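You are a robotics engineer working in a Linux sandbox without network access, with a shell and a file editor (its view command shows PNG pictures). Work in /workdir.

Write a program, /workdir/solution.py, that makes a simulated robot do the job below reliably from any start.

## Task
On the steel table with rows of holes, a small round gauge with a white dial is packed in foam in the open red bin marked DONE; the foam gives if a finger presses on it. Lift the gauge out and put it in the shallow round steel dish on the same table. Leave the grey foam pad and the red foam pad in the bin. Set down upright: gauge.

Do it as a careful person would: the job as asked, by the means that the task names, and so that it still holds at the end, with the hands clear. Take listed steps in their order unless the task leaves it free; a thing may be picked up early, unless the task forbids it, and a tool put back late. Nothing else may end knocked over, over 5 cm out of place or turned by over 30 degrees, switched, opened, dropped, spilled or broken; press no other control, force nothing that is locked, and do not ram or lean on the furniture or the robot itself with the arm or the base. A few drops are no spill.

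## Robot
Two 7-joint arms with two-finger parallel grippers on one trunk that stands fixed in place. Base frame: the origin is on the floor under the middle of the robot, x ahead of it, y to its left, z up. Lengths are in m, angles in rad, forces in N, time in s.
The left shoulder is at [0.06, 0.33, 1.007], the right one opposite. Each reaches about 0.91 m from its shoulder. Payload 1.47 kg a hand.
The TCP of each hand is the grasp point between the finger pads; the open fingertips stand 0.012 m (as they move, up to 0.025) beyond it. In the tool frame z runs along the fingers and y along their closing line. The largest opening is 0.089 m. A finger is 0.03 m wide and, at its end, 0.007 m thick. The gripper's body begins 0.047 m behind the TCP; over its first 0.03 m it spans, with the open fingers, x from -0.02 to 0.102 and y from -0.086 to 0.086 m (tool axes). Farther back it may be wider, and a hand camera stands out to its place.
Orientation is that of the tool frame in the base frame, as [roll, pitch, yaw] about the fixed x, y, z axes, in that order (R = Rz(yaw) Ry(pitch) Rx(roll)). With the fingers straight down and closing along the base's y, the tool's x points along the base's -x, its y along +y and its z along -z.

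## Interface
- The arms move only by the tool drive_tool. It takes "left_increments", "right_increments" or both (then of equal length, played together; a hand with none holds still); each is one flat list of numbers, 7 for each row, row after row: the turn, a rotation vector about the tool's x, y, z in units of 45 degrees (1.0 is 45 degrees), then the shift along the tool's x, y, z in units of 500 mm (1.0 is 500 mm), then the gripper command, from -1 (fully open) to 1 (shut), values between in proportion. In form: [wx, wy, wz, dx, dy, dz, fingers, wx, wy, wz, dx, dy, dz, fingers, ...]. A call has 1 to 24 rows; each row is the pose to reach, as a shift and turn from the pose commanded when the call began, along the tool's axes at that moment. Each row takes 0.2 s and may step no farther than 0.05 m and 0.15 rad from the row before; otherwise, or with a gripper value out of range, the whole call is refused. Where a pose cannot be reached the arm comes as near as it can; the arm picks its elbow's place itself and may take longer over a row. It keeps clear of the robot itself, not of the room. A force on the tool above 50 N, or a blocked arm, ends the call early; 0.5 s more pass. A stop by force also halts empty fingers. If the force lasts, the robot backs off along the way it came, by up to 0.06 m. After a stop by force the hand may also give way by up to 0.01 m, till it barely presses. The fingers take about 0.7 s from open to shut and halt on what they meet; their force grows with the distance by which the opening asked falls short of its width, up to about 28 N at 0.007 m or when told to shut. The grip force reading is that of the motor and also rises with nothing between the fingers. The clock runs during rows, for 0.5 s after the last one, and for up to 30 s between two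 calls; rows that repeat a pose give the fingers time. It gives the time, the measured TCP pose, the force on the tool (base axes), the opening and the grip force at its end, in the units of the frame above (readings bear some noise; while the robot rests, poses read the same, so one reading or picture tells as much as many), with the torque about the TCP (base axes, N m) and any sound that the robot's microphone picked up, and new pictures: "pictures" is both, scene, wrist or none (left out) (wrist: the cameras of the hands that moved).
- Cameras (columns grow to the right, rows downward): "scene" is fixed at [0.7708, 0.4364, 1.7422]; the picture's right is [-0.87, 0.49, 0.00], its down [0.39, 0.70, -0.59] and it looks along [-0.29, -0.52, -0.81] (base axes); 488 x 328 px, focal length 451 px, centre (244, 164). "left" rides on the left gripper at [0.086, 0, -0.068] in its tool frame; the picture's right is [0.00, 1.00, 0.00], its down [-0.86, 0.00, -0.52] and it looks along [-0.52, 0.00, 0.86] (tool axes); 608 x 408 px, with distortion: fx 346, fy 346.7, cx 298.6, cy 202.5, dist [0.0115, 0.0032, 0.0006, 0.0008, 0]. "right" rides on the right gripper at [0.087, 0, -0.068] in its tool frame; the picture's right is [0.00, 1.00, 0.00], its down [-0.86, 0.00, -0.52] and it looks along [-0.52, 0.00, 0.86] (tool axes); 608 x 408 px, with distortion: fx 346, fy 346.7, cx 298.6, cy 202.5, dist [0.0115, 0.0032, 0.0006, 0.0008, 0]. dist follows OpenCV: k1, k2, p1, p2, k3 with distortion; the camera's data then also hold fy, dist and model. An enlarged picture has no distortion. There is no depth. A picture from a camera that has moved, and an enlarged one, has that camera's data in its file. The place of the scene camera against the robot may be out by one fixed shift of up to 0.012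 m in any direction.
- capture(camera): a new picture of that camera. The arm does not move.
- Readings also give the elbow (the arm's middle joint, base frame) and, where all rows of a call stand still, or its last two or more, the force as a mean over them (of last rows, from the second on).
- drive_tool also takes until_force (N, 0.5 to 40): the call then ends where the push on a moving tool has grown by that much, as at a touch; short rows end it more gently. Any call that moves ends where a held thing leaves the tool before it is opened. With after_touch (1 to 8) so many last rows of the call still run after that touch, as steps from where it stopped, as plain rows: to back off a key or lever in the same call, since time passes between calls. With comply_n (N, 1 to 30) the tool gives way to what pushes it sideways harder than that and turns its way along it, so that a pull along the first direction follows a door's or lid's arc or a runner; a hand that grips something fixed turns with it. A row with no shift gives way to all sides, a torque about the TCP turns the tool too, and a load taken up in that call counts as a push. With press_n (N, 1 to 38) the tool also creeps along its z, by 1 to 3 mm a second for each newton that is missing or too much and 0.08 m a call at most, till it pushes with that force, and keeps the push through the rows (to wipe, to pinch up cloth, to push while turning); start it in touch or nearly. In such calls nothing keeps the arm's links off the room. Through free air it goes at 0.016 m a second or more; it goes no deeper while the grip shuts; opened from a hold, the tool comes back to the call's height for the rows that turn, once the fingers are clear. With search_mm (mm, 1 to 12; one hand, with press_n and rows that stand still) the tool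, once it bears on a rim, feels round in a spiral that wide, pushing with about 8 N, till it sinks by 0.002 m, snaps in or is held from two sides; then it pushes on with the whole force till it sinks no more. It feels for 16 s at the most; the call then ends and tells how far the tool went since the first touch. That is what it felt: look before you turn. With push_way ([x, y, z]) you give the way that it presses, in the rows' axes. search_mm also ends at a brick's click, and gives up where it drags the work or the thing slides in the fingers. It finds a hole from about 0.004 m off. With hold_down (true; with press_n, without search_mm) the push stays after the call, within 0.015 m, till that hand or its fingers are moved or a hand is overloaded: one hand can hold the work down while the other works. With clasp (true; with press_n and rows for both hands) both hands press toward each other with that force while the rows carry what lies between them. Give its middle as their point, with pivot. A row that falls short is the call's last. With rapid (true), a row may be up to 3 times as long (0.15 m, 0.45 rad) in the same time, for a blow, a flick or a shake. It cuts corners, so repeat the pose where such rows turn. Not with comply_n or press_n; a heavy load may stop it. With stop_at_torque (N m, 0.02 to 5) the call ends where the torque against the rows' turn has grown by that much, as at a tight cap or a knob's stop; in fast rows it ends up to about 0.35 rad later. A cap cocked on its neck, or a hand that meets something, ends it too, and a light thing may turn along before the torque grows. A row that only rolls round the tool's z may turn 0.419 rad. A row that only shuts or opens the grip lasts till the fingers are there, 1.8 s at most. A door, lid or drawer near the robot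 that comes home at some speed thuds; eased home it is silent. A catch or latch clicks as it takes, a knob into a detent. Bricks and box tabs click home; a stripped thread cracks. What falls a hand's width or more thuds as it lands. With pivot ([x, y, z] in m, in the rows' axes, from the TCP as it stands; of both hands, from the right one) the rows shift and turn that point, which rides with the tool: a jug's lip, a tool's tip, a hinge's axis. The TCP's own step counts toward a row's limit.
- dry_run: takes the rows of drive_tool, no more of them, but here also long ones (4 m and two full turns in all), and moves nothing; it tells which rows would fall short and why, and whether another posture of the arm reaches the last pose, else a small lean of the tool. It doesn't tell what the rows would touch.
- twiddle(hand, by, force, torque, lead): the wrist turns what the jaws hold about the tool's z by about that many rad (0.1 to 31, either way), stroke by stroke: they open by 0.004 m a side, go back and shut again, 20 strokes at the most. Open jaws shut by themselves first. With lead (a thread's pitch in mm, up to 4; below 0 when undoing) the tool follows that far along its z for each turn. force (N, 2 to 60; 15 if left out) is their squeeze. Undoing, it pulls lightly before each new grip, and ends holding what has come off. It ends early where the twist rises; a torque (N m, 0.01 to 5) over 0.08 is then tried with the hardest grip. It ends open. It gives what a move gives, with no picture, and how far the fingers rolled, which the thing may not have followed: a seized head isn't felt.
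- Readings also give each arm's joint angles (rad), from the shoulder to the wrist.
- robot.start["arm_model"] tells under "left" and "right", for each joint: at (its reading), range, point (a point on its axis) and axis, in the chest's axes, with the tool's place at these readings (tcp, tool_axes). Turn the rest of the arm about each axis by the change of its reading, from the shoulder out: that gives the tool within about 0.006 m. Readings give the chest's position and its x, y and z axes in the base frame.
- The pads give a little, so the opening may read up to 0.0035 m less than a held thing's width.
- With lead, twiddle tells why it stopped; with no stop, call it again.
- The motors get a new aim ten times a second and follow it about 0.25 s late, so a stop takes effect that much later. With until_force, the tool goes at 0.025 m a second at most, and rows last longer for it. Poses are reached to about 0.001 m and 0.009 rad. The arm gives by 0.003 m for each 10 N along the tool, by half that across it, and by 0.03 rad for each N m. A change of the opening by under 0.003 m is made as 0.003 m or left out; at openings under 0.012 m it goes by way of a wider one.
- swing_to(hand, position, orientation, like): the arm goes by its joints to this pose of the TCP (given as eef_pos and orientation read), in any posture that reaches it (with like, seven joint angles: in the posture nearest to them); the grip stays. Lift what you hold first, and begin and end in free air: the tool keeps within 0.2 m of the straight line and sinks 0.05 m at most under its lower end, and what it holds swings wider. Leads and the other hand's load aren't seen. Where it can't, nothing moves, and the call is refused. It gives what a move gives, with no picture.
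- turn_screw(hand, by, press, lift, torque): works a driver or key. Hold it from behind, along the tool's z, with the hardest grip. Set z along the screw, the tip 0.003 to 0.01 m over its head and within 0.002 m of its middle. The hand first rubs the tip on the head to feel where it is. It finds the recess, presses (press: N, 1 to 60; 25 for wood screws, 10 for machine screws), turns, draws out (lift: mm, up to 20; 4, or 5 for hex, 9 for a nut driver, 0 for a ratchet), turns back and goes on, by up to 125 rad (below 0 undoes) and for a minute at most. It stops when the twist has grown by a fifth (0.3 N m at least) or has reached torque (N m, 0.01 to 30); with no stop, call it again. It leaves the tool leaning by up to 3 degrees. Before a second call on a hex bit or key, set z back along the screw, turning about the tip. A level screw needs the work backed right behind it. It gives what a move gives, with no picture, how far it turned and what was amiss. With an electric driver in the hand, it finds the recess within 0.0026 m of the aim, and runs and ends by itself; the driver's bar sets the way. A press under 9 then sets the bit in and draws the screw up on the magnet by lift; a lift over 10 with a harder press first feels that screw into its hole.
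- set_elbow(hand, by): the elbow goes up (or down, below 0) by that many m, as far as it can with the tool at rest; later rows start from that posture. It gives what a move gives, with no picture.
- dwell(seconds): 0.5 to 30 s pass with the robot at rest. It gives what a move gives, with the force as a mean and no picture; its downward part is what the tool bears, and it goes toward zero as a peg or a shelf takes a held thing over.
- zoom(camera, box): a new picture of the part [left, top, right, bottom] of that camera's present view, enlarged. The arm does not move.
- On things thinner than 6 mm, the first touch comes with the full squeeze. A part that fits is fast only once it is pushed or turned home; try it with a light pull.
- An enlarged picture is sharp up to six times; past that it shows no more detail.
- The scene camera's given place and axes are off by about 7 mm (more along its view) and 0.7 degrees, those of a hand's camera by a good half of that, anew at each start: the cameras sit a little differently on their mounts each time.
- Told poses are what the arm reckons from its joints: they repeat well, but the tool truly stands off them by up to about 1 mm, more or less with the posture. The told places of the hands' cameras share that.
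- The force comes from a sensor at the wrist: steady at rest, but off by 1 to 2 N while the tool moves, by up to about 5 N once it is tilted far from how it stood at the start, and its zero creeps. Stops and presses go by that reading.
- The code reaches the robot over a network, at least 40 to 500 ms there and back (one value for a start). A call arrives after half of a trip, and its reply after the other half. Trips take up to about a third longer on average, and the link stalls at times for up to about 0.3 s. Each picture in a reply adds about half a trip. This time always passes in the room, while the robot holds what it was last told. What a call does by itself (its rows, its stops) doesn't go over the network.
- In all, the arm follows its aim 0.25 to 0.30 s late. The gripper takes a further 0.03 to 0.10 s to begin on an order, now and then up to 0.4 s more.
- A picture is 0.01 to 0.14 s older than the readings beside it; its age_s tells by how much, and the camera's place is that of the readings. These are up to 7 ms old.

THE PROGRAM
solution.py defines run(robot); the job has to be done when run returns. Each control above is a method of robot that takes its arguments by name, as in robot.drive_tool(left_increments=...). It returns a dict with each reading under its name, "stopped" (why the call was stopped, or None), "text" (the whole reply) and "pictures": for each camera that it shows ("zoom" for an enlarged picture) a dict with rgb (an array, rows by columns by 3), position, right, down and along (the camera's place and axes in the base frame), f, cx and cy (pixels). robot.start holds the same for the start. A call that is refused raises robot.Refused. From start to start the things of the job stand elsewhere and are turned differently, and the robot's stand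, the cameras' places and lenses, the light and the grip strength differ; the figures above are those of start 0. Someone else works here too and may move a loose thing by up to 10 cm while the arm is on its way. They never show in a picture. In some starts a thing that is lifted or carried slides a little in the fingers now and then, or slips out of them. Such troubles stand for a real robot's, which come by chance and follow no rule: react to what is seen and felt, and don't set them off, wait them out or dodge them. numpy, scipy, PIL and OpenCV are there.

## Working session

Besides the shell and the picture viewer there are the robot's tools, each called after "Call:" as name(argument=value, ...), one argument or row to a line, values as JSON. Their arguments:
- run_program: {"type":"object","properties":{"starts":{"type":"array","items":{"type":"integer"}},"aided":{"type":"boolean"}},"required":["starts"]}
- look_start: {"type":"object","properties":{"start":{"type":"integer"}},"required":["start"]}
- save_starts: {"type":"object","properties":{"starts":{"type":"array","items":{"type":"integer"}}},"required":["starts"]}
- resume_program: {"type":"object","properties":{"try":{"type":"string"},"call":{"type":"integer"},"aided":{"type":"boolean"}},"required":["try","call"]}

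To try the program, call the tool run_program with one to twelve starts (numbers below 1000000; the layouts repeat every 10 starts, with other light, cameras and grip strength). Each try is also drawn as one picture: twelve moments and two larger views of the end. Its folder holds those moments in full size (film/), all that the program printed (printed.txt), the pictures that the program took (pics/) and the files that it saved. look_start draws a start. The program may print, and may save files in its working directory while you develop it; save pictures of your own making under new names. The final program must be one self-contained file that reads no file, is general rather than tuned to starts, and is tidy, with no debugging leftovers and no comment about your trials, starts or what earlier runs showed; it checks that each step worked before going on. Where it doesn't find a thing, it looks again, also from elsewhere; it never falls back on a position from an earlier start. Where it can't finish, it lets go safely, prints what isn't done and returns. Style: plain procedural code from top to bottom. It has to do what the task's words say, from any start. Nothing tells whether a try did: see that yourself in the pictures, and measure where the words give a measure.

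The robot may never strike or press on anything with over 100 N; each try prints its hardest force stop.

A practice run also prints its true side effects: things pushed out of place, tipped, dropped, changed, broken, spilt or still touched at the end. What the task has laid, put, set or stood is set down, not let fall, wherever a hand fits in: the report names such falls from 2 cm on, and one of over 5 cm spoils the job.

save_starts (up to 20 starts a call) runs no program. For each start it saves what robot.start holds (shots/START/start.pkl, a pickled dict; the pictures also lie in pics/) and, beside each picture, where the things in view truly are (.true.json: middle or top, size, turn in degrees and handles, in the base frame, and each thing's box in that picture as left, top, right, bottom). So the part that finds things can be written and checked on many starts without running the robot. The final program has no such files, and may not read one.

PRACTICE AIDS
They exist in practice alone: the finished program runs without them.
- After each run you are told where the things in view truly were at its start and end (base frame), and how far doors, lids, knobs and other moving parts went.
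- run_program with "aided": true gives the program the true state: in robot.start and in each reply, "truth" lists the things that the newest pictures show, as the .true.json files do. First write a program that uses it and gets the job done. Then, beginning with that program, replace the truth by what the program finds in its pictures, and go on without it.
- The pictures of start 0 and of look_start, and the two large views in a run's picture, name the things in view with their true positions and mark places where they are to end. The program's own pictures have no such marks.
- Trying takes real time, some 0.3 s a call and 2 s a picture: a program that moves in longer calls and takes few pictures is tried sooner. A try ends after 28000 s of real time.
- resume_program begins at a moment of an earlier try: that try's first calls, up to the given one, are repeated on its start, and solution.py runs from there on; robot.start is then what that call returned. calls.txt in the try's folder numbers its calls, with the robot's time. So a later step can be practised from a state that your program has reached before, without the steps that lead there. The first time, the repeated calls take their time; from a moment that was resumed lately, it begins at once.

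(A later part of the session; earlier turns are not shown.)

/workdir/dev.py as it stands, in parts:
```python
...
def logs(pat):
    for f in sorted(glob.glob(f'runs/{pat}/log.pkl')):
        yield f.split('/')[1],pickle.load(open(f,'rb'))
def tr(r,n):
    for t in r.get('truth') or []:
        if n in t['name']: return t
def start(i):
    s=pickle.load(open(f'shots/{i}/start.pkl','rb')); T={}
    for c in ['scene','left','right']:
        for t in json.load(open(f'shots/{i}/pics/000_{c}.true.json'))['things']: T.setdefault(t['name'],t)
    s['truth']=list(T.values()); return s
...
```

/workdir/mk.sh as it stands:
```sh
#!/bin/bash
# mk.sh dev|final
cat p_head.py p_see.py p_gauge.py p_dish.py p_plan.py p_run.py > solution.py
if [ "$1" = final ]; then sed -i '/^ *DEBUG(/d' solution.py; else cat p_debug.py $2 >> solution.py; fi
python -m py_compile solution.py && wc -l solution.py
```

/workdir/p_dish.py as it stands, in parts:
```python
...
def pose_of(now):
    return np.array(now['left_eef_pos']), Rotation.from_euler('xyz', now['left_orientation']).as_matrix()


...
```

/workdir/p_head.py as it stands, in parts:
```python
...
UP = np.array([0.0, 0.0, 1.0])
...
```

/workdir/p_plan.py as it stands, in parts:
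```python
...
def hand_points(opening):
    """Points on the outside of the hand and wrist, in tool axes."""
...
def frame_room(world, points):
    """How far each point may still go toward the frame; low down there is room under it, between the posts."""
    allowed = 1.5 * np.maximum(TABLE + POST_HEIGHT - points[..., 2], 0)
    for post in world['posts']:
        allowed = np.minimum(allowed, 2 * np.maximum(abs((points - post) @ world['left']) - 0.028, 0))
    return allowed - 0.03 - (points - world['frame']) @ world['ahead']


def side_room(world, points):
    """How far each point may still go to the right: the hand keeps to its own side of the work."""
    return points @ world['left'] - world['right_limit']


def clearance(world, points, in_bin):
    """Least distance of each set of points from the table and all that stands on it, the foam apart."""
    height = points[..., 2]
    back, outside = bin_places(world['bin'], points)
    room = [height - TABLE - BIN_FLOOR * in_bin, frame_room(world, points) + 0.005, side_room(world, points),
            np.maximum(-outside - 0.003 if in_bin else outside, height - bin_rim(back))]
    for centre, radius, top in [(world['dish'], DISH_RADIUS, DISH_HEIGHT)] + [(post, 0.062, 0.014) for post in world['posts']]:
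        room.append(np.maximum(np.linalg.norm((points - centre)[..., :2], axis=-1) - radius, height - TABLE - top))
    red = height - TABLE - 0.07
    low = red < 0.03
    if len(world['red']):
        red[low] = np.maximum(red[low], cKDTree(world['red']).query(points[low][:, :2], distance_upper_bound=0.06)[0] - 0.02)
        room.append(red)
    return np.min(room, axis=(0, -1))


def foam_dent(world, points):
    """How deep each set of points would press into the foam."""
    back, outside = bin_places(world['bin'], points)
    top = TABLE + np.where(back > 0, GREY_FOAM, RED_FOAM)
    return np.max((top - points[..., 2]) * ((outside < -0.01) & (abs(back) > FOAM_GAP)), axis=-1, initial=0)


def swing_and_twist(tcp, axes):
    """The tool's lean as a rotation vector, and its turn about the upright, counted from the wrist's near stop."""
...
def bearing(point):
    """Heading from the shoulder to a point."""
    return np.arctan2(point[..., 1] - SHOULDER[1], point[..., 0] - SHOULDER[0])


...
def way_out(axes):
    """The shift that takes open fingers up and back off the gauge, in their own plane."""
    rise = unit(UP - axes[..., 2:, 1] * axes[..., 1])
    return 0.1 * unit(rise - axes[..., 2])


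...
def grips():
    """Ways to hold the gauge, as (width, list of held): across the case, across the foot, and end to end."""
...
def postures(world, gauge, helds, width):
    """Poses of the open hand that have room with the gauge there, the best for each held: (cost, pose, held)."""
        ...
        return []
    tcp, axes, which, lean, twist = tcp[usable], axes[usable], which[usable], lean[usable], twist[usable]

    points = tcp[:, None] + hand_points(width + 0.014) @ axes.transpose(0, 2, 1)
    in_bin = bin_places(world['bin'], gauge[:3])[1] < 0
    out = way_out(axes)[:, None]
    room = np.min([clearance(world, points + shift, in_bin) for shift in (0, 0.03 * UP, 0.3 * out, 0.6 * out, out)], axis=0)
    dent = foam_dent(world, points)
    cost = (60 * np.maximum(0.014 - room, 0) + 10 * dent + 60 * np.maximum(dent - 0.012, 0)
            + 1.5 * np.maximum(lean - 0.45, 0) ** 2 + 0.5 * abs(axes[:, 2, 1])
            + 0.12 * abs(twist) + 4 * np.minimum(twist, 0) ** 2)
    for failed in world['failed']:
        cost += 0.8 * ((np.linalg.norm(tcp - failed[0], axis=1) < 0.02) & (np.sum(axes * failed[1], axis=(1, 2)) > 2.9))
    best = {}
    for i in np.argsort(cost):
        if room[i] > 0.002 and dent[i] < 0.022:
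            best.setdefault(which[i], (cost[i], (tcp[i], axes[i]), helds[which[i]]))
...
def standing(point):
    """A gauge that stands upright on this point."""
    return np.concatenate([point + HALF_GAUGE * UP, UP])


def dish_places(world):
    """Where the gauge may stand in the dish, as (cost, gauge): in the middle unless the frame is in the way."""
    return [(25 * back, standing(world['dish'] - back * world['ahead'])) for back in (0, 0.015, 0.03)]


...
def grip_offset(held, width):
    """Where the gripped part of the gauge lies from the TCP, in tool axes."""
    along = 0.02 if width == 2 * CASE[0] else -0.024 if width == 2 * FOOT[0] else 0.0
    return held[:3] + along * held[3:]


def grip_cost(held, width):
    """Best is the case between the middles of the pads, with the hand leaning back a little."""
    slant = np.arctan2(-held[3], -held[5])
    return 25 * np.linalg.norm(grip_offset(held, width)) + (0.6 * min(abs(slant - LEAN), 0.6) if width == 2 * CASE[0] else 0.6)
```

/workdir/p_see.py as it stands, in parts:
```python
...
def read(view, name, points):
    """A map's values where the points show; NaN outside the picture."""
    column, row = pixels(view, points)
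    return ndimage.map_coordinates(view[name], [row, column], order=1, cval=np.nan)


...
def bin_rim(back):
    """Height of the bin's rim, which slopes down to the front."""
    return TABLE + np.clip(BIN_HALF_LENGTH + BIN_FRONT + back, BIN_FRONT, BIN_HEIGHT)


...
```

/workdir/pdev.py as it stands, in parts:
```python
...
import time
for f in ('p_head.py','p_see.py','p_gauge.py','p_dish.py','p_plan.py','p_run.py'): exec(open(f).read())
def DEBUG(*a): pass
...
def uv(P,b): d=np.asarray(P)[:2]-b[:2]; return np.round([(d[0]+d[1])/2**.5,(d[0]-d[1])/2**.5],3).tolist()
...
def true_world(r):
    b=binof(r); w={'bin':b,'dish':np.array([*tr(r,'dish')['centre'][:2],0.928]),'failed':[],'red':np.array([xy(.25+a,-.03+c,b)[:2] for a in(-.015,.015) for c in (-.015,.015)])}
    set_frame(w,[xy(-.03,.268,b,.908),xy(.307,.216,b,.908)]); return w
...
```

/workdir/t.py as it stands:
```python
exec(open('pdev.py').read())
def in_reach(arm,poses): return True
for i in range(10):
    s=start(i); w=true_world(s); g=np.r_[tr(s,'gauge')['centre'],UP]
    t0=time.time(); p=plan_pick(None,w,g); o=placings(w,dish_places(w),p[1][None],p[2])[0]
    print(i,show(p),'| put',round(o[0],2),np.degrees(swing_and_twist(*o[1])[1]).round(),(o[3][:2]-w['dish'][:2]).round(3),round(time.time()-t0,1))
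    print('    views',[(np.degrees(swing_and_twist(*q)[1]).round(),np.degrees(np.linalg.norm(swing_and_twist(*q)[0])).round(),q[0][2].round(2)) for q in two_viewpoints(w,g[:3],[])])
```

```bash
cd /workdir && cat p_see.py p_gauge.py p_dish.py
```

```text
# ---------------------------------------------------------------- pictures

def unit(v):
    return v / np.linalg.norm(v, axis=-1, keepdims=True)


def level(angle):
    """Horizontal unit vector(s) at this heading."""
    return np.stack([np.cos(angle), np.sin(angle), np.zeros_like(angle)], axis=-1)


def view_of(picture, slack=1):
    """The picture's camera with colour maps freed of the cast; slack is how many grid cells its aim may be out."""
    image = cv2.GaussianBlur(picture['rgb'].astype(np.float32), (0, 0), 0.8) + 4
    high, low = image.max(axis=2), image.min(axis=2)
    plain = image[(low > 0.65 * high) & (low > 50) & (high < 240)]
    if len(plain) > 500:
        image /= np.median(plain / plain.mean(axis=1, keepdims=True), axis=0)
    r, g, b = cv2.split(image)
    return dict(picture, slack=slack,
                brass=np.clip(((g - b) / (g + b + 20) - 0.13) / 0.05, -1, 1),
                red=np.clip(((r - g) / (r + g + 20) - 0.17) / 0.05, -1, 1),
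                white=np.log(image.min(axis=2) + 30),
                grey=np.log(image.mean(axis=2) + 30),
                blue=cv2.GaussianBlur(np.log((b + 30) / (r + 30)), (0, 0), 0.8))


def pixels(view, points):
    """Column and row at which each point shows; far outside the picture if it is behind the camera."""
    ray = points - view['position']
    depth = np.maximum(ray @ view['along'], 1e-3)
    x, y = np.clip(ray @ view['right'] / depth, -3, 3), np.clip(ray @ view['down'] / depth, -3, 3)
    k1, k2, p1, p2, k3 = view.get('dist', np.zeros(5))
    r2 = x * x + y * y
    radial = 1 + r2 * (k1 + r2 * (k2 + r2 * k3))
    x, y = (x * radial + 2 * p1 * x * y + p2 * (r2 + 2 * x * x),
            y * radial + 2 * p2 * x * y + p1 * (r2 + 2 * y * y))
    return view['cx'] + view['f'] * x, view['cy'] + view.get('fy', view['f']) * y


def read(view, name, points):
    """A map's values where the points show; NaN outside the picture."""
    column, row = pixels(view, points)
    return ndimage.map_coordinates(view[name], [row, column], order=1, cval=np.nan)


def grid(centre, reach, height):
    """Points of a square horizontal grid round the centre."""
    steps = np.arange(-reach, reach + CELL / 2, CELL)
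    x, y = np.meshgrid(centre[0] + steps, centre[1] + steps)
    return np.stack([x, y, np.full_like(x, height)], axis=-1)


def peaks(score, points, apart, count):
    """The highest places of a score over a grid that lie apart from each other, as (value, point)."""
    found = []
    for _ in range(count):
        top = np.unravel_index(np.argmax(score), score.shape)
        found.append((score[top], points[top]))
        score = np.where(np.linalg.norm(points - points[top], axis=2) < apart, -np.inf, score)
    return found


def rays_round(view, centre, radius, count):
    """Evenly spread rays through a disc round the centre: directions and the points on the disc."""
    ahead = unit(centre - view['position'])
    side = unit(np.cross(ahead, view['down']))
    index = np.arange(count) + 0.5
    turn, out = index * 2.39996 + RANDOM.uniform(0, 6.28), radius * np.sqrt(index / count)
    points = centre + np.outer(out * np.cos(turn), side) + np.outer(out * np.sin(turn), np.cross(ahead, side))
    return unit(points - view['position']), points


def climb(score, mean, spread, rounds, count=160):
    """Cross-entropy search for the parameters with the highest score."""
    cover = np.diag(np.square(spread))
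    for _ in range(rounds):
        tries = RANDOM.multivariate_normal(mean, cover, count)
        best = tries[np.argsort(-score(tries, mean))[:count // 6]]
        cover = 0.3 * cover + 0.7 * (best - mean).T @ (best - mean) / len(best)
        mean = best.mean(axis=0)
    return mean


# ---------------------------------------------------------------- the bin

def bin_span(bins, origin, rays):
    """Distances at which rays enter and leave the outline of each bin (x, y, heading of its back)."""
    back, left = level(bins[:, 2]), level(bins[:, 2] + np.pi / 2)
    up = np.tile(UP, (len(bins), 1))
    faces = [(back, BIN_HALF_LENGTH), (-back, BIN_HALF_LENGTH), (left, BIN_HALF_WIDTH), (-left, BIN_HALF_WIDTH),
             (up, BIN_HEIGHT), (-up, 0.0), (up - back, BIN_HALF_LENGTH + BIN_FRONT)]
    start = origin - np.column_stack([bins[:, :2], np.full(len(bins), TABLE)])
    enter, leave = 0.0, np.inf
    for normal, offset in faces:
        slope = normal @ rays.T + 1e-9
        cross = (offset - np.sum(normal * start, axis=1))[:, None] / slope
        enter = np.maximum(enter, np.where(slope < 0, cross, 0.0))
        leave = np.minimum(leave, np.where(slope > 0, cross, np.inf))
    return enter, leave


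def bin_scores(views, bins, centre, count):
    """How well each bin's outline covers a red shape, about 1 for a full match."""
    total = np.zeros(len(bins))
    for view in views:
        rays, points = rays_round(view, np.array([*centre[:2], TABLE + BIN_HEIGHT / 2]), 0.14, count)
        enter, leave = bin_span(bins, view['position'], rays)
        hit = enter < leave
        inside = np.nan_to_num(read(view, 'red_shape', points))
        total += hit @ inside / (0.5 * hit.sum(axis=1) + 0.5 * np.sum(inside > 0) + 0.02 * count)
    return total / len(views)


def find_bin(views, near, reach, last=None):
    """The bin as (x, y, heading of its back); the last such pose unless the views show a clearly better one."""
    points = grid(near, reach, TABLE + BIN_HEIGHT / 2)
    votes = 0.0
    for view in views:
        shape = np.where(view['grey'] > 4.4, -1.0, 0.0).astype(np.float32)
        for outline in cv2.findContours(np.uint8(view['red'] > 0), cv2.RETR_EXTERNAL, cv2.CHAIN_APPROX_SIMPLE)[0]:
            cv2.fillConvexPoly(shape, cv2.convexHull(outline), 1.0)
        view['red_shape'] = shape
        inside = np.float32(read(view, 'red_shape', points) > 0)
        votes = votes + cv2.GaussianBlur(inside, (0, 0), 0.04 / CELL) - cv2.GaussianBlur(inside, (0, 0), 0.08 / CELL)
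    best, best_score = last, 0.55
    if last is not None:
        best_score = max(0.75, bin_scores(views, last[None], last, 8000)[0] + 0.02)
    for _, seed in peaks(votes, points, 0.12, 2):
        turned = np.array([[*seed[:2], heading] for heading in np.arange(12) * np.pi / 12])
        heading = turned[np.argmax(bin_scores(views, turned, seed, 800)), 2]
        for back in (heading, heading + np.pi):
            pose = climb(lambda bins, mean: bin_scores(views, bins, mean, 1000),
                         np.array([*seed[:2], back]), [0.015, 0.015, 0.2], 10, 80)
            score = bin_scores(views, pose[None], pose, 8000)[0]
            if score > best_score:
                best, best_score = pose, score
    return best


def bin_places(bin_pose, points):
    """For each point: how far it lies toward the bin's back, and how far outside its walls (below 0: inside)."""
    offset = points - np.array([*bin_pose[:2], TABLE])
    back, aside = offset @ level(bin_pose[2]), offset @ level(bin_pose[2] + np.pi / 2)
    return back, np.maximum(abs(back) - BIN_HALF_LENGTH, abs(aside) - BIN_HALF_WIDTH)


def bin_rim(back):
    """Height of the bin's rim, which slopes down to the front."""
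    return TABLE + np.clip(BIN_HALF_LENGTH + BIN_FRONT + back, BIN_FRONT, BIN_HEIGHT)


def bin_wall(bin_pose, origin, rays):
    """Distance beyond which one of the bin's walls hides what lies on each ray."""
    if bin_pose is None:
        return np.full(len(rays), np.inf)
    enter, leave = (span[0] for span in bin_span(bin_pose[None], origin, rays))
    points = origin + rays * enter[:, None]
    from_above = points[:, 2] > bin_rim(bin_places(bin_pose, points)[0]) - 1e-4
    return np.where(enter < leave, np.where(from_above, leave, enter) + 0.008, np.inf)


# ---------------------------------------------------------------- the gauge

def gauge_hits(gauges, origin, rays):
    """For each gauge (middle, axis) and ray: the distance to its brass parts and to its case."""
    axis = unit(gauges[:, 3:]).astype(np.float32)
    start = (origin - gauges[:, :3]).astype(np.float32)
    rays = rays.T.astype(np.float32)
    slope = axis @ rays + 1e-7
    height = np.sum(start * axis, axis=1)[:, None]
    a = np.maximum(1 - slope * slope, 1e-6)
    b = start @ rays - slope * height
    c = np.sum(start * start, axis=1)[:, None] - height * height
    hits = []
    for radius, low, high in (FOOT, STEM, CASE):
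        square = b * b - a * (c - radius * radius)
        root = np.sqrt(np.maximum(square, 0))
        first, second = (low - height) / slope, (high - height) / slope
        enter = np.maximum((-b - root) / a, np.minimum(first, second))
        leave = np.minimum((-b + root) / a, np.maximum(first, second))
        hits.append(np.where((square > 0) & (enter < leave), enter, np.inf))
    return np.minimum(hits[0], hits[1]), hits[2]


def brass_evidence(view, gauges, centre, radius, count, bin_pose):
    """For each gauge, in cm2: the brass that is seen on it and the brass that should be seen."""
    rays, points = rays_round(view, centre, radius, count)
    brass = read(view, 'brass', points)
    rays, brass = rays[np.isfinite(brass)], brass[np.isfinite(brass)]
    to_brass, to_case = gauge_hits(gauges, view['position'], rays)
    shown = np.float32(to_brass < np.minimum(to_case, bin_wall(bin_pose, view['position'], rays)))
    area = np.pi * (100 * radius) ** 2 / count
    return shown @ (brass + 1) / 2 * area, shown.sum(axis=1) * area


def edge_evidence(view, gauges, width):
    """For each gauge: how much of its case's outline lies on edges in the picture (up to about 0.8)."""
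    middle, axis = gauges[:, None, :3], unit(gauges[:, None, 3:])
    sight = unit(view['position'] - middle - 0.02 * axis)
    side = unit(np.cross(axis, sight))
    near = np.cross(side, axis)
    turn = (np.arange(24)[:, None] + 0.5) * np.pi / 12
    radial, tangent = np.cos(turn) * side + np.sin(turn) * near, np.cos(turn) * near - np.sin(turn) * side
    flank = np.concatenate([middle + h * axis + s * CASE[0] * side for h in (0.016, 0.02, 0.024) for s in (-1, 1)], axis=1)
    points = np.concatenate([middle + CASE[2] * axis + DIAL_RADIUS * radial, middle + CASE[1] * axis + CASE[0] * radial, flank], axis=1)
    normal = np.cross(np.concatenate([tangent, tangent, np.repeat(axis, 6, axis=1)], axis=1), sight)
    facing = np.sum(axis * sight, axis=2)
    far_rim = (np.sin(turn).T > 0) * np.minimum(1, 2 * (1 - facing * facing))
    shown = np.hstack([np.where(facing > 0, 1, far_rim), np.where(facing < 0, 1, far_rim), np.ones((len(gauges), 6))])
    length = np.linalg.norm(normal, axis=2) * shown
    step = width * unit(normal)
    edge = read(view, 'white', points + step) - read(view, 'white', points - step)
    dial = (facing > 0) & (np.arange(edge.shape[1]) < len(turn))
    edge = np.where(dial, np.maximum(edge, 0), abs(edge))
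    return np.sum(length * (np.tanh(np.nan_to_num(edge, nan=0.1) / 0.5) - 0.15), axis=1) / 30


def underside(gauges):
    """Height of each gauge's lowest point."""
    rise = unit(gauges[..., 3:])[..., 2]
    lean = np.sqrt(np.maximum(1 - rise * rise, 0))
    return gauges[..., 2] + np.min([h * rise - r * lean for r, *ends in (FOOT, CASE) for h in ends], axis=0)


def gauge_scores(views, gauges, centre, radius, count, width, bin_pose):
    """How well the views bear out each gauge, by its brass and by the outline of its case."""
    total = -200 * len(views) * np.maximum(TABLE - 0.005 - underside(gauges), 0)
    for view in views:
        seen, due = brass_evidence(view, gauges, centre, radius, count, bin_pose)
        total = total + 2 * seen - due + 6 * edge_evidence(view, gauges, width)
    return total / len(views)


def fit_gauge(views, gauge, shift, swing, bin_pose, keep=lambda gauges: gauges):
    """Refine a gauge's middle and axis; keep() puts candidates where the gauge can be."""
    for count, radius, width, scale in ((800, 0.04 + 1.5 * shift, 0.0025, 1.0), (2000, 0.038, 0.0012, 0.3)):
        gauge = climb(lambda gauges, mean: gauge_scores(views, keep(gauges), keep(mean[None])[0, :3], radius, count, width, bin_pose),
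                      gauge, scale * np.repeat([shift, swing], 3), 10, 120)
        gauge = keep(gauge[None])[0]
        gauge[3:] = unit(gauge[3:])
    return gauge


def match(view, gauge, bin_pose=None):
    """How well a view bears out this gauge: under 2 where there is none, 4 to 9 for one in plain sight."""
    return gauge_scores([view], gauge[None], gauge[:3], 0.04, 6000, 0.0015, bin_pose)[0]


def gauge_hints(view, near, reach):
    """Places that look like brass or like a dial, as (point, where along the gauge's axis that would be)."""
    points = grid(near, reach, TABLE + 0.03)
    brass = cv2.GaussianBlur(np.float32(read(view, 'brass', points) > 0), (0, 0), 0.006 / CELL)
    hints = [(point, -0.014) for value, point in peaks(brass, points, 0.05, 3) if value > 0.08]
    points = grid(near, reach, TABLE + 0.06)
    white = np.float32(np.nan_to_num(read(view, 'white', points), nan=6.0))
    ring = np.hypot(*np.mgrid[-15:16, -15:16]) * CELL
    disc = cv2.GaussianBlur(white, (0, 0), 0.012 / CELL) - cv2.dilate(white, np.uint8(abs(ring - 0.028) < 0.001))
    return hints + [(point, HALF_GAUGE) for value, point in peaks(disc, points, 0.05, 1) if value > 0.15]


def find_gauge(views, near, reach, bin_pose):
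    """The gauge's middle and axis from two or more views, or None."""
    starts = []
    for view in views:
        for point, along in gauge_hints(view, near, reach):
            ray = (point - view['position']) / (point[2] - view['position'][2])
            axes = unit(RANDOM.normal(size=(700, 3)) + (UP * 2 if along > 0 else 0))
            axes[:100] = UP
            middles = point + np.outer(RANDOM.uniform(TABLE + 0.005, TABLE + 0.09, 700) - point[2], ray) - along * axes
            gauges = np.hstack([middles, axes])
            scores = gauge_scores(views, gauges, point + ray * 0.01, 0.085, 2000, 0.003, bin_pose)
            starts += [(scores[i], gauges[i]) for i in np.argsort(-scores)[:12]]
    chosen = []
    for score, gauge in sorted(starts, key=lambda pair: -pair[0]):
        if len(chosen) < 5 and all(np.linalg.norm((gauge - other) * [25, 25, 25, 1, 1, 1]) > 0.7 for other in chosen):
            chosen.append(gauge)
    fits = [fit_gauge(views, gauge, 0.005, 0.2, bin_pose) for gauge in chosen]
    return max(fits, key=lambda gauge: sum(match(view, gauge, bin_pose) for view in views), default=None)


def settled(gauge):
    """The gauge as it must rest: a nearly upright one stands straight, and a low one touches what it is on."""
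    gauge = gauge.copy()
    if abs(gauge[5]) > np.cos(np.radians(13)):
        case = gauge[:3] + 0.02 * gauge[3:]
        gauge[3:] = UP * np.sign(gauge[5])
        gauge[:3] = case - 0.02 * gauge[3:]
    gauge[2] += max(TABLE - underside(gauge), 0)
    return gauge


# ---------------------------------------------------------------- the dish and the frame's posts

def edge_fields(view, points):
    """Direction of the picture's edges over a grid, as cosine and sine of the doubled angle, near 0 where it is plain."""
    along, across = 0.0, 0.0
    red = read(view, 'red', points) > 0
    for name, faint in (('grey', 0.04), ('blue', 0.012)):
        dy, dx = np.nan_to_num(np.gradient(np.where(red, np.nan, read(view, name, points)) / faint))
        along, across = along + dx * dx - dy * dy, across + 2 * dx * dy
    strength = np.hypot(along, across) + 1
    return np.float32(along / strength), np.float32(across / strength)


def outline_votes(fields, outline, normals):
    """For each grid point: how well a flat outline centred there lies along the edges (up to 1)."""
    size = 2 * int(abs(outline).max() / CELL) + 7
    cells = tuple(np.rint(outline[:, 1::-1].T / CELL).astype(int) + size // 2)
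    angle = 2 * np.arctan2(normals[:, 1], normals[:, 0])
    votes = 0.0
    for field, weights in zip(fields, (np.cos(angle), np.sin(angle))):
        kernel = np.zeros((size, size), np.float32)
        np.add.at(kernel, cells, weights / len(outline))
        votes = votes + cv2.filter2D(field, -1, cv2.GaussianBlur(kernel, (0, 0), 0.7), borderType=cv2.BORDER_CONSTANT)
    return votes


def find_dish(views, near, reach):
    """The middle of the dish's top and how well its rim shows there (up to 1), over the two best views."""
    points = grid(near, reach + DISH_RADIUS, TABLE + DISH_HEIGHT - 0.002)
    normals = level(np.arange(240) * np.pi / 120)
    votes = [ndimage.maximum_filter(outline_votes(edge_fields(view, points), DISH_RADIUS * normals, normals), view['slack'])
             for view in views]
    score = np.sort(votes, axis=0)[-2:].mean(axis=0)
    score[np.linalg.norm((points - near)[..., :2], axis=2) > reach] = 0
    value, point = peaks(cv2.GaussianBlur(score, (0, 0), 0.6), points, 0.05, 1)[0]
    return np.array([*point[:2], TABLE + DISH_HEIGHT]), value


def find_posts(views, near, bin_pose):
    """Feet of the posts that carry the frame: square plates that lie along the table's rows."""
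    points = grid(near, 0.42, TABLE + PLATE_HEIGHT)
    fields = [edge_fields(view, points) for view in views]
    sides = []
    for normal in level(bin_pose[2] + np.arange(4) * np.pi / 2):
        outline = PLATE_HALF * (normal + np.outer(np.linspace(-1, 1, 50), np.cross(UP, normal)))
        votes = [ndimage.maximum_filter(outline_votes(field, outline, normal[None].repeat(50, 0)), view['slack'] + 1)
                 for field, view in zip(fields, views)]
        sides.append(np.sort(votes, axis=0)[-2:].mean(axis=0))
    score = np.sort(sides, axis=0)[:3].mean(axis=0) * (bin_places(bin_pose, points)[1] > 0.08)
    return [point for value, point in peaks(score, points, 0.25, 2) if value > 0.34]


def red_things(view, near, bin_pose):
    """Places on the table where something red other than the bin shows."""
    points = grid(near, 0.42, TABLE + 0.035)
    points = points[::4, ::4][ndimage.maximum_filter(read(view, 'red', points) > 0, 4)[::4, ::4]]
    beside_bin = bin_places(bin_pose, points)[1] > 0.07
    return points[beside_bin, :2]


# ---------------------------------------------------------------- the hand in its own camera

def camera_offset(view, now):
    """Where the hand's camera truly sits against its told place, in tool axes, judged by the open fingers' outline."""
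    tcp, axes = pose_of(now)
    points, normals = [], []
    for side in (-1, 1):
        corners = tcp + (FINGER_OUTLINE + [0, now['left_grip_width'] / 2, 0]) * [1, side, 1] @ axes.T
        for first, second in zip(corners, corners[1:]):
            for share in np.linspace(0.15, 0.85, 6):
                points.append(first + share * (second - first))
                normals.append(side * unit(np.cross(points[-1] - view['position'], second - first)))

    def contrast(offsets, width):
        shifted, step = np.array(points) - (offsets @ axes.T)[:, None], width * np.array(normals)
        return np.tanh(np.nan_to_num(read(view, 'grey', shifted + step) - read(view, 'grey', shifted - step)) / 0.6).mean(axis=1)

    offset = climb(lambda offsets, _: contrast(offsets, 0.002), np.zeros(3), [0.004] * 3, 8)
    offset = climb(lambda offsets, _: contrast(offsets, 0.0006), offset, [0.0008] * 3, 8)
    return offset, contrast(offset[None], 0.0006)[0]


def without_hand(view, now, held=None):
    """The view with the fingers, and the gauge if one is held, blanked out."""
    tcp, axes = pose_of(now)
    half, tip = now['left_grip_width'] / 2, finger_reach(now['left_grip_width']) + 0.003
    shapes = [[(x, side * (half + y), z) for x in (-0.017, 0.017) for y, z in ((0, tip), (0.012, tip), (0, -0.05), (0.035, -0.05))]
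              for side in (-1, 1)]
    if held is not None:
        shapes.append(gauge_shell(held, 0.003))
    blank = np.zeros(view['grey'].shape, np.uint8)
    for shape in shapes:
        corners = np.column_stack(pixels(view, tcp + np.array(shape) @ axes.T))
        cv2.fillConvexPoly(blank, cv2.convexHull(np.int32(corners)), 1)
    return dict(view, **{name: np.where(blank, np.nan, view[name]) for name in ('brass', 'red', 'white', 'grey', 'blue')})


def pose_of(now):
    return np.array(now['left_eef_pos']), Rotation.from_euler('xyz', now['left_orientation']).as_matrix()


def to_base(pose, held):
    return np.concatenate([pose[0] + pose[1] @ held[:3], pose[1] @ held[3:]])


def to_tool(pose, gauge):
    return np.concatenate([(gauge[:3] - pose[0]) @ pose[1], gauge[3:] @ pose[1]])


def finger_reach(opening):
    """How far the fingertips stand beyond the TCP."""
    return 0.025 - 1.5 * opening * opening


def gauge_shell(gauge, margin=0.0):
    """Points round the rims of a gauge's foot and case."""
    axis = gauge[3:]
    side = unit(np.cross(axis, np.eye(3)[np.argmin(abs(axis))]))
    turn = np.arange(12)[:, None] * np.pi / 6
    ring = np.cos(turn) * side + np.sin(turn) * np.cross(axis, side)
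    return np.vstack([gauge[:3] + h * axis + (r + margin) * ring for r, low, high in (FOOT, CASE) for h in (low - margin, high + margin)])
```

```bash
cd /workdir && cat > t3.py <<'EOF'
exec(open('pdev.py').read())
for i in (0,3,5):
    s=start(i); w=true_world(s); g=np.r_[tr(s,'gauge')['centre'],UP]
    width,helds=grips()[0]
    sel=np.array([h for h in helds if np.linalg.norm(grip_offset(h,width))<1e-6 and 0<np.degrees(np.arctan2(-h[3],-h[5]))<40])
    print('layout',i)
    for name,G in (('pick',g),('dish',standing(w['dish']))):
        res={round(np.degrees(np.arctan2(-h[3],-h[5]))):(c,p) for c,p,h in postures(w,G,sel,width)}
        for b,(c,p) in sorted(res.items()):
            pts=p[0]+hand_points(width+.014)@p[1].T
            inb=name=='pick'
            out=way_out(p[1])
            rooms=[clearance(w,(pts+sh)[None],inb)[0] for sh in (0,.03*UP,.3*out,.6*out,out)]
            fr=frame_room(w,pts); 
            print(' ',name,b,round(c,2),'twist',np.degrees(swing_and_twist(*p)[1]).round(),'rooms',np.round(rooms,3),'frame',fr.min().round(3),hand_points(width+.014)[fr.argmin()].round(3),'dent',foam_dent(w,pts).round(3))
EOF
python t3.py
```

```text
layout 0
  pick 4 0.07 twist 0.0 rooms [0.016 0.02  0.019 0.022 0.057] frame 0.18 [-0.058 -0.016 -0.135] dent 0.007
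  pick 10 0.15 twist 0.0 rooms [0.013 0.019 0.017 0.021 0.055] frame 0.194 [-0.058 -0.016 -0.135] dent 0.008
  pick 16 0.67 twist 0.0 rooms [0.004 0.018 0.015 0.02  0.054] frame 0.209 [-0.058 -0.016 -0.135] dent 0.009
  dish 28 0.28 twist -2.0 rooms [0.011 0.009 0.017 0.024 0.027] frame 0.006 [-0.058 -0.016 -0.085] dent -0.0
  dish 34 0.05 twist 8.0 rooms [0.015 0.017 0.026 0.032 0.025] frame 0.012 [-0.058 -0.016 -0.085] dent -0.0
layout 3
  pick 4 0.08 twist 6.0 rooms [0.016 0.02  0.019 0.022 0.057] frame 0.18 [-0.058 -0.016 -0.135] dent 0.007
  pick 10 0.11 twist -4.0 rooms [0.016 0.025 0.023 0.025 0.055] frame 0.196 [-0.058 -0.016 -0.135] dent 0.008
  pick 16 0.68 twist 6.0 rooms [0.004 0.018 0.015 0.02  0.054] frame 0.209 [-0.058 -0.016 -0.135] dent 0.009
  dish 28 0.37 twist -9.0 rooms [0.011 0.01  0.017 0.024 0.031] frame 0.006 [-0.058 -0.016 -0.085] dent -0.0
  dish 34 0.05 twist 11.0 rooms [0.015 0.015 0.023 0.029 0.022] frame 0.01 [-0.058 -0.016 -0.085] dent -0.0
layout 5
  pick 4 0.07 twist 2.0 rooms [0.016 0.02  0.019 0.022 0.057] frame 0.18 [-0.058 -0.016 -0.135] dent 0.007
  pick 10 0.15 twist 2.0 rooms [0.013 0.019 0.017 0.021 0.055] frame 0.194 [-0.058 -0.016 -0.135] dent 0.008
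  pick 16 0.67 twist 2.0 rooms [0.004 0.018 0.015 0.02  0.054] frame 0.209 [-0.058 -0.016 -0.135] dent 0.009
  dish 4 0.0 twist -1.0 rooms [0.028 0.034 0.035 0.036 0.038] frame 0.029 [-0.058 -0.016 -0.085] dent -0.0
  dish 10 0.0 twist -1.0 rooms [0.027 0.034 0.034 0.045 0.052] frame 0.039 [-0.058 -0.016 -0.085] dent -0.0
  dish 16 0.0 twist -1.0 rooms [0.026 0.032 0.031 0.043 0.068] frame 0.049 [-0.058 -0.016 -0.085] dent -0.0
  dish 22 0.0 twist -1.0 rooms [0.016 0.031 0.031 0.042 0.074] frame 0.059 [-0.058 -0.016 -0.085] dent -0.0
  dish 28 0.06 twist 29.0 rooms [0.024 0.028 0.025 0.021 0.016] frame 0.042 [-0.015 -0.038  0.02 ] dent -0.0
  dish 34 0.61 twist 279.0 rooms [0.024 0.019 0.021 0.02  0.022] frame 0.039 [-0.015  0.038  0.02 ] dent -0.0
```

View /workdir/start0/pics/000_scene.png

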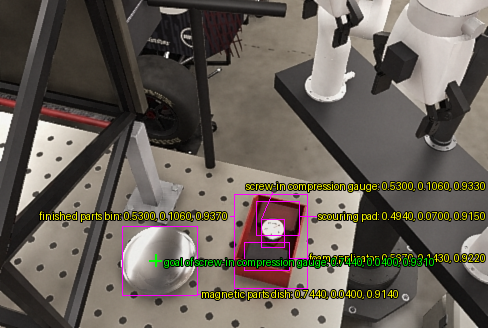

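```bash
cd /workdir && cat ex3.py dev.py && ls runs | tr '\n' ' ' && ls runs/006_start0* runs/006_start0*/film | head -50
```

```text
LOG=[]
def go(robot,r,p,R,g,step=0.03,**kw):
    p0,R0=pose(r)
    r=robot.drive_tool(left_increments=rows_to(p0,R0,p,R,g,step),**kw)
    LOG.append(r)
    return r
def tr(r,n):
    for t in r['truth']:
        if n in t['name']: return t
def run(robot):
    try: job(robot)
    finally: pickle.dump([robot.start]+LOG,open('log.pkl','wb'))
def job(robot):
    r=robot.start
    g=np.array(tr(r,'gauge')['centre']); d0=np.array(tr(r,'dish')['centre'])
    lean=np.radians(24); hd=np.radians(-40)
    f=np.array([np.cos(hd),np.sin(hd),0])
    r=go(robot,r,g*[1,1,0]+[0,0,1.12]-0.03*f,attitude(np.radians(-25),0.1),-1,pictures='wrist')
    R=attitude(hd,lean)
    for k in range(3):
        if tr(r,'gauge'): g=np.array(tr(r,'gauge')['centre'])
        tcp=np.array([g[0],g[1],0.955])
        r=go(robot,r,tcp+[0,0,0.085],R,-0.45,pictures='wrist')
        if np.linalg.norm(np.array(tr(r,'gauge')['centre'])-g)<0.002: break
        print('gauge moved',g,tr(r,'gauge')['centre'])
    r=go(robot,r,tcp,R,-0.45,step=0.01,until_force=8)
    r=go(robot,r,tcp,R,1)
    print('grip',r['left_grip_width'],r['left_grip_force'],r['left_contact_force'],pose(r)[0]-tcp,r['left_joint angles'][6])
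    r=go(robot,r,tcp+[0,0,0.10],R,1,step=0.01,pictures='wrist')
    def inhand(r):
        t=tr(r,'gauge');p,R=pose(r)
        print(r['clock'],'w',r['left_grip_width'],t and ((np.array(t['centre'])-p).round(3),t.get('tilt')),r['stopped'] and r['stopped'][:20])
        return r['left_grip_width']>0.03
    if not inhand(r): return go(robot,r,pose(r)[0]+[0,0,0.03],R,-1,pictures='both')
    d=d0
    for k in range(3):
        hd=np.arctan2(d[1]-0.33,d[0]-0.06); R=attitude(hd,lean)
        pl=np.array([d[0],d[1],0.979])
        r=go(robot,r,pl-0.09*R[:,2]-0.03*np.array([np.cos(hd),np.sin(hd),0]),R,1,step=0.02,pictures='wrist')
        if not inhand(r): return go(robot,r,pose(r)[0]+[0,0,0.03],R,-1,pictures='both')
        d1=np.array(tr(r,'dish')['centre'])
        if np.linalg.norm(d1-d)<0.002: break
        print('dish moved',d,d1); d=d1
    r=go(robot,r,pl+[0,0,0.02],R,1,step=0.01,until_force=5,pictures='wrist')
    if not inhand(r): return go(robot,r,pose(r)[0]-0.05*R[:,2],R,-1,pictures='both')
    r=go(robot,r,pl+[0,0,-0.012],R,1,step=0.002,until_force=2,pictures='wrist')
    inhand(r)
    p,_=pose(r)
    r=go(robot,r,p,R,-0.5)
    r=go(robot,r,p-0.1*R[:,2],R,-0.5,step=0.01,pictures='wrist')
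import pickle,glob,json,numpy as np,cv2
from scipy.spatial.transform import Rotation as Rot
def logs(pat):
    for f in sorted(glob.glob(f'runs/{pat}/log.pkl')):
        yield f.split('/')[1],pickle.load(open(f,'rb'))
def tr(r,n):
    for t in r.get('truth') or []:
        if n in t['name']: return t
def start(i):
    s=pickle.load(open(f'shots/{i}/start.pkl','rb')); T={}
    for c in ['scene','left','right']:
        for t in json.load(open(f'shots/{i}/pics/000_{c}.true.json'))['things']: T.setdefault(t['name'],t)
    s['truth']=list(T.values()); return s
def proj(pic,P):
    d=np.asarray(P)-pic['position']; z=d@pic['along']
    return np.stack([pic['cx']+pic['f']*(d@pic['right'])/z,pic['cy']+pic['f']*(d@pic['down'])/z],-1)
def sheet(ims,n,name='m.png',scale=1):
    ims=list(ims)
    while len(ims)%n: ims.append(ims[0]*0)
    im=np.vstack([np.hstack(ims[i:i+n]) for i in range(0,len(ims),n)])[...,::-1]
    cv2.imwrite(name,cv2.resize(im,None,fx=scale,fy=scale,interpolation=cv2.INTER_AREA))
002_start2 003_start2 004_start8 005_start9 006_start0 006_start1 006_start2 006_start3 006_start4 006_start5 006_start6 006_start7 006_start8 006_start9 007_start1 007_start2 007_start4 007_start8 007_start9 008_start0 008_start1 008_start5 008_start8 008_start9 009_start20 009_start21 009_start22 009_start23 009_start24 009_start25 009_start26 009_start27 009_start28 009_start29 009_start30 009_start31 010_start10 010_start11 010_start12 010_start13 010_start14 010_start15 010_start16 010_start17 010_start18 010_start19 runs/006_start0:
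calls.txt
film
film.png
log.pkl
pics
printed.txt
solution.py

runs/006_start0/film:
00_0s.png
01_0s.png
02_8s.png
03_8s.png
04_8s.png
05_15s.png
06_15s.png
07_22s.png
08_22s.png
09_22s.png
10_26s.png
11_26s.png
```

View /workdir/runs/006_start0/film.png

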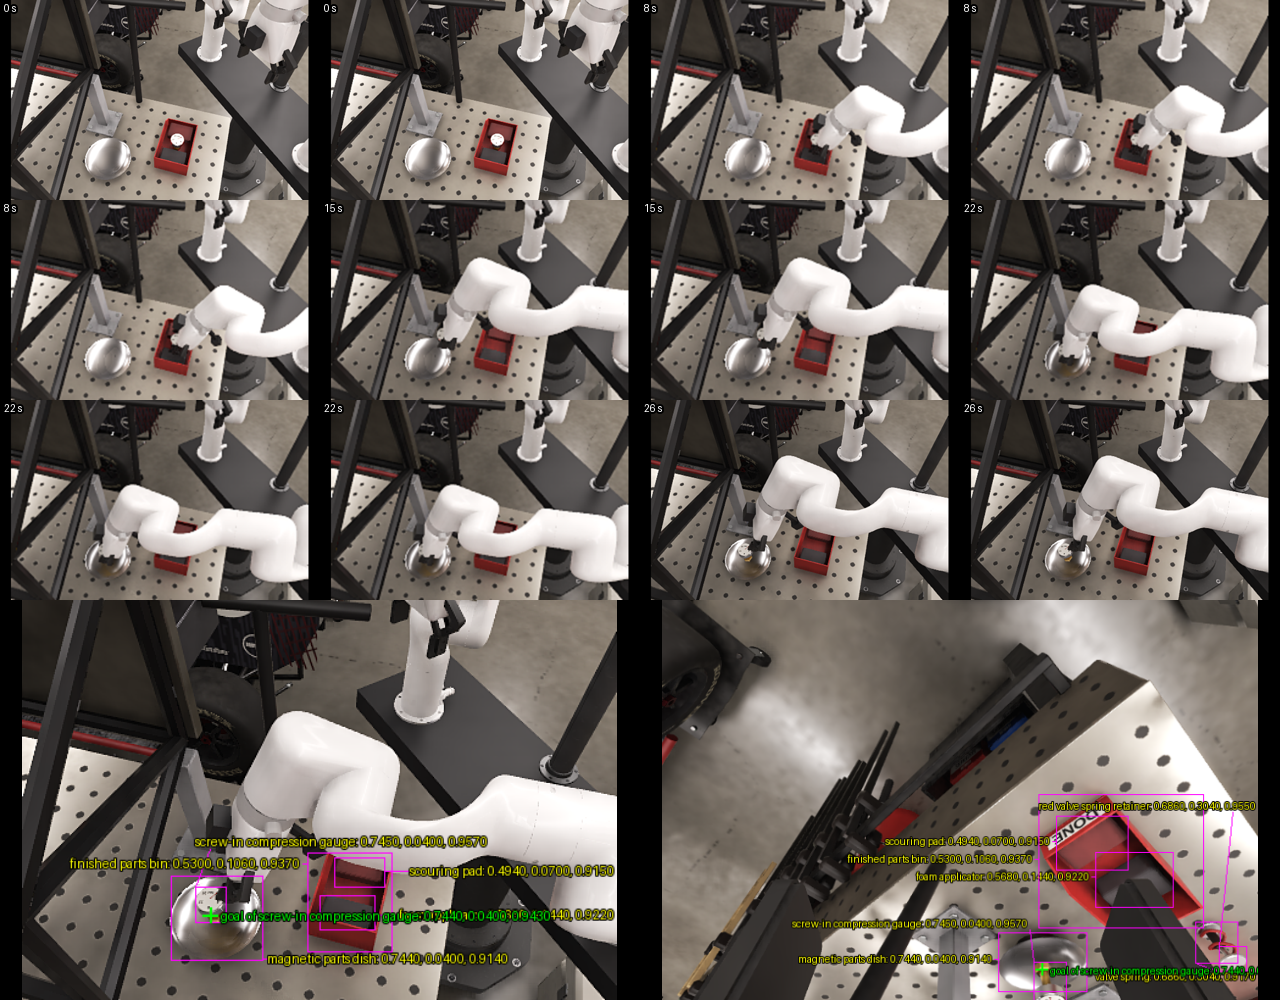

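```bash
cd /workdir && cat > t3.py <<'EOF'
exec(open('pdev.py').read())
for n,L in logs('006_*'):
    w=true_world(start(int(n[-1])))
    out=[]
    for r in L[1:]:
        p=pose_of(r); pts=p[0]+hand_points(r['left_grip_width'])@p[1].T
        fr=frame_room(w,pts); out.append(fr.min())
    print(n,np.round(min(out),3), 'dish to plane',((w['frame']-w['dish'])@w['ahead']).round(3),'ahead',np.degrees(np.arctan2(w['ahead'][1],w['ahead'][0])).round(),'bearing',np.degrees(bearing(w['dish'])).round(),uv(w['dish'],w['bin']), max(np.linalg.norm(r['left_contact_force']) for r in L[-3:]).round(1))
EOF
python t3.py
```

```text
006_start0 -0.003 dish to plane 0.049 ahead -36.0 bearing -23.0 [0.105, 0.198] 0.8
006_start1 0.006 dish to plane 0.049 ahead -36.0 bearing -17.0 [0.187, 0.185] 0.4
006_start2 0.209 dish to plane 0.047 ahead -36.0 bearing -19.0 [0.187, 0.187] 3.8
006_start3 -0.005 dish to plane 0.046 ahead -36.0 bearing -26.0 [0.107, 0.2] 1.0
006_start4 0.209 dish to plane 0.051 ahead -36.0 bearing -24.0 [0.12, 0.193] 3.2
006_start5 0.209 dish to plane 0.111 ahead -36.0 bearing -34.0 [-0.018, 0.153] 3.8
006_start6 -0.009 dish to plane 0.043 ahead -36.0 bearing -24.0 [0.139, 0.198] 0.3
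006_start7 -0.012 dish to plane 0.04 ahead -36.0 bearing -23.0 [0.091, 0.209] 0.9
006_start8 0.031 dish to plane 0.083 ahead -36.0 bearing -14.0 [0.154, 0.156] 1.4
006_start9 0.154 dish to plane 0.124 ahead -36.0 bearing -12.0 [0.235, 0.102] 1.4
```

```bash
cd /workdir && python - <<'EOF'
s=open('p_plan.py').read()
s=s.replace("""frame_room(world, points) + 0.005, side_room(world, points),
            np.maximum(-outside - 0.003 if in_bin else outside, height - bin_rim(back))]""","""frame_room(world, points) + 0.012, side_room(world, points),
            np.maximum(np.maximum(-outside - 0.003, outside - 0.03) if in_bin else outside, height - bin_rim(back))]""")
s=s.replace("(25 * back, standing","(40 * back, standing")
open('p_plan.py','w').write(s)
EOF
python t.py | grep -v views
```

```text
0 z 0.960 lean 28 twist -9 beta 28 off [6.0, 0.0, 5.0] w 0.044 dish True | put 0.04 -2.0 [0. 0.] 1.6
1 z 0.965 lean 28 twist -8 beta 28 off [6.0, 0.0, 10.0] w 0.044 dish True | put 0.02 2.0 [0. 0.] 1.6
2 z 0.965 lean 28 twist -6 beta 28 off [6.0, 0.0, 10.0] w 0.044 dish True | put 0.08 -6.0 [0. 0.] 1.7
3 z 0.965 lean 28 twist -4 beta 28 off [6.0, 0.0, 10.0] w 0.044 dish True | put 0.04 1.0 [0. 0.] 1.6
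4 z 0.960 lean 28 twist -6 beta 28 off [6.0, 0.0, 5.0] w 0.044 dish True | put 0.01 -1.0 [0. 0.] 1.6
5 z 0.953 lean 16 twist -8 beta 16 off [0.0, 0.0, 0.0] w 0.044 dish True | put 0.0 -1.0 [0. 0.] 1.7
6 z 0.957 lean 28 twist -4 beta 28 off [0.0, 0.0, 5.0] w 0.044 dish True | put 0.03 -1.0 [0. 0.] 1.9
7 z 0.962 lean 28 twist 159 beta 28 off [0.0, 0.0, 10.0] w 0.044 dish True | put 0.1 -2.0 [0. 0.] 1.7
8 z 0.953 lean 10 twist -4 beta 10 off [0.0, 0.0, 0.0] w 0.044 dish True | put 0.0 -1.0 [0. 0.] 1.7
9 z 0.953 lean 16 twist -6 beta 16 off [0.0, 0.0, 0.0] w 0.044 dish True | put 0.01 7.0 [0. 0.] 1.7
```

```bash
cd /workdir && cat > t3.py <<'EOF'
exec(open('pdev.py').read())
for i in (0,7):
    s=start(i); w=true_world(s); g=np.r_[tr(s,'gauge')['centre'],UP]
    width,helds=grips()[0]
    sel=np.array([h for h in helds if np.linalg.norm(grip_offset(h,width))<1e-6 and 0<np.degrees(np.arctan2(-h[3],-h[5]))<40])
    print('layout',i)
    for name,G in (('pick',g),('dish',standing(w['dish']))):
        res={round(np.degrees(np.arctan2(-h[3],-h[5]))):(c,p) for c,p,h in postures(w,G,sel,width)}
        for b,(c,p) in sorted(res.items()):
            H=hand_points(width+.014); pts=p[0]+H@p[1].T
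            inb=name=='pick'
            out=way_out(p[1])
            each=clearance(w,pts[:,None],inb)
            rooms=[clearance(w,(pts+sh)[None],inb)[0] for sh in (0,.03*UP,.3*out,.6*out,out)]
            print(' ',name,b,round(c,2),'twist',np.degrees(swing_and_twist(*p)[1]).round(),'rooms',np.round(rooms,3),H[each.argmin()].round(3),pts[each.argmin()][2].round(3),'dent',foam_dent(w,pts).round(3))
EOF
python t3.py
```

```text
layout 0
  pick 4 0.07 twist 0.0 rooms [0.016 0.02  0.019 0.022 0.057] [ 0.015  0.052 -0.03 ] 0.982 dent 0.007
  pick 10 0.15 twist 0.0 rooms [0.013 0.019 0.017 0.021 0.055] [ 0.015  0.052 -0.03 ] 0.98 dent 0.008
  pick 16 0.22 twist -10.0 rooms [0.014 0.023 0.021 0.024 0.054] [ 0.015  0.059 -0.04 ] 0.987 dent 0.009
  pick 22 0.42 twist -10.0 rooms [0.011 0.021 0.019 0.022 0.052] [ 0.015  0.059 -0.04 ] 0.984 dent 0.01
  pick 28 0.44 twist 160.0 rooms [0.016 0.027 0.02  0.026 0.036] [ 0.068 -0.021 -0.079] 0.991 dent 0.011
  pick 34 0.81 twist -10.0 rooms [0.005 0.018 0.015 0.019 0.049] [ 0.015  0.059 -0.04 ] 0.978 dent 0.011
  dish 22 0.49 twist -2.0 rooms [0.01  0.006 0.012 0.017 0.025] [-0.058 -0.016 -0.085] 1.078 dent -0.0
  dish 28 0.01 twist -2.0 rooms [0.017 0.016 0.024 0.031 0.034] [ 0.115  0.021 -0.078] 0.992 dent -0.0
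  dish 34 0.05 twist 8.0 rooms [0.015 0.024 0.026 0.039 0.032] [ 0.115  0.021 -0.078] 0.977 dent -0.0
layout 7
  pick 4 0.08 twist -2.0 rooms [0.016 0.02  0.019 0.022 0.057] [ 0.015  0.052 -0.03 ] 0.982 dent 0.007
  pick 10 0.15 twist -2.0 rooms [0.013 0.019 0.017 0.021 0.055] [ 0.015  0.052 -0.03 ] 0.98 dent 0.008
  pick 16 0.28 twist -12.0 rooms [0.014 0.023 0.021 0.024 0.054] [ 0.015  0.059 -0.04 ] 0.987 dent 0.009
  pick 22 0.43 twist 158.0 rooms [0.021 0.028 0.022 0.028 0.052] [ 0.015 -0.059 -0.04 ] 0.984 dent 0.01
  pick 28 0.44 twist 158.0 rooms [0.016 0.027 0.02  0.026 0.036] [ 0.068 -0.021 -0.079] 0.991 dent 0.011
  pick 34 0.82 twist -2.0 rooms [0.003 0.014 0.01  0.019 0.049] [ 0.015  0.059 -0.04 ] 0.978 dent 0.011
  dish 28 0.37 twist -2.0 rooms [0.009 0.008 0.015 0.022 0.025] [-0.058 -0.016 -0.085] 1.079 dent -0.0
  dish 34 0.04 twist -2.0 rooms [0.018 0.019 0.027 0.036 0.031] [ 0.115  0.021 -0.078] 0.977 dent -0.0
```

```bash
cd /workdir && python - <<'EOF'
s=open('p_plan.py').read()
s=s.replace("60 * np.maximum(0.014 - room, 0)","60 * np.maximum(0.01 - room, 0)")
s=s.replace("return 25 * np.linalg.norm(grip_offset(held, width))","return 50 * np.linalg.norm(grip_offset(held, width))")
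open('p_plan.py','w').write(s)
EOF
python t.py | grep -v views; ./mk.sh dev
```

```text
0 z 0.953 lean 28 twist 0 beta 28 off [0.0, 0.0, 0.0] w 0.044 dish True | put 0.01 -2.0 [0. 0.] 2.1
1 z 0.953 lean 28 twist -8 beta 28 off [0.0, 0.0, 0.0] w 0.044 dish True | put 0.01 2.0 [0. 0.] 1.8
2 z 0.953 lean 28 twist -6 beta 28 off [0.0, 0.0, 0.0] w 0.044 dish True | put 0.01 4.0 [0. 0.] 1.7
3 z 0.953 lean 28 twist -4 beta 28 off [0.0, 0.0, 0.0] w 0.044 dish True | put 0.01 1.0 [0. 0.] 1.8
4 z 0.953 lean 22 twist -6 beta 22 off [0.0, 0.0, 0.0] w 0.044 dish True | put 0.08 -1.0 [0. 0.] 1.7
5 z 0.953 lean 16 twist 2 beta 16 off [0.0, 0.0, 0.0] w 0.044 dish True | put 0.0 -1.0 [0. 0.] 1.7
6 z 0.953 lean 28 twist -4 beta 28 off [0.0, 0.0, 0.0] w 0.044 dish True | put 0.01 -1.0 [0. 0.] 1.8
7 z 0.953 lean 28 twist -2 beta 28 off [0.0, 0.0, 0.0] w 0.044 dish True | put 0.13 -2.0 [0. 0.] 1.5
8 z 0.953 lean 16 twist -4 beta 16 off [0.0, 0.0, 0.0] w 0.044 dish True | put 0.0 -1.0 [0. 0.] 1.5
9 z 0.953 lean 22 twist -6 beta 22 off [0.0, 0.0, 0.0] w 0.044 dish True | put 0.01 7.0 [0. 0.] 1.9
1087 solution.py
```

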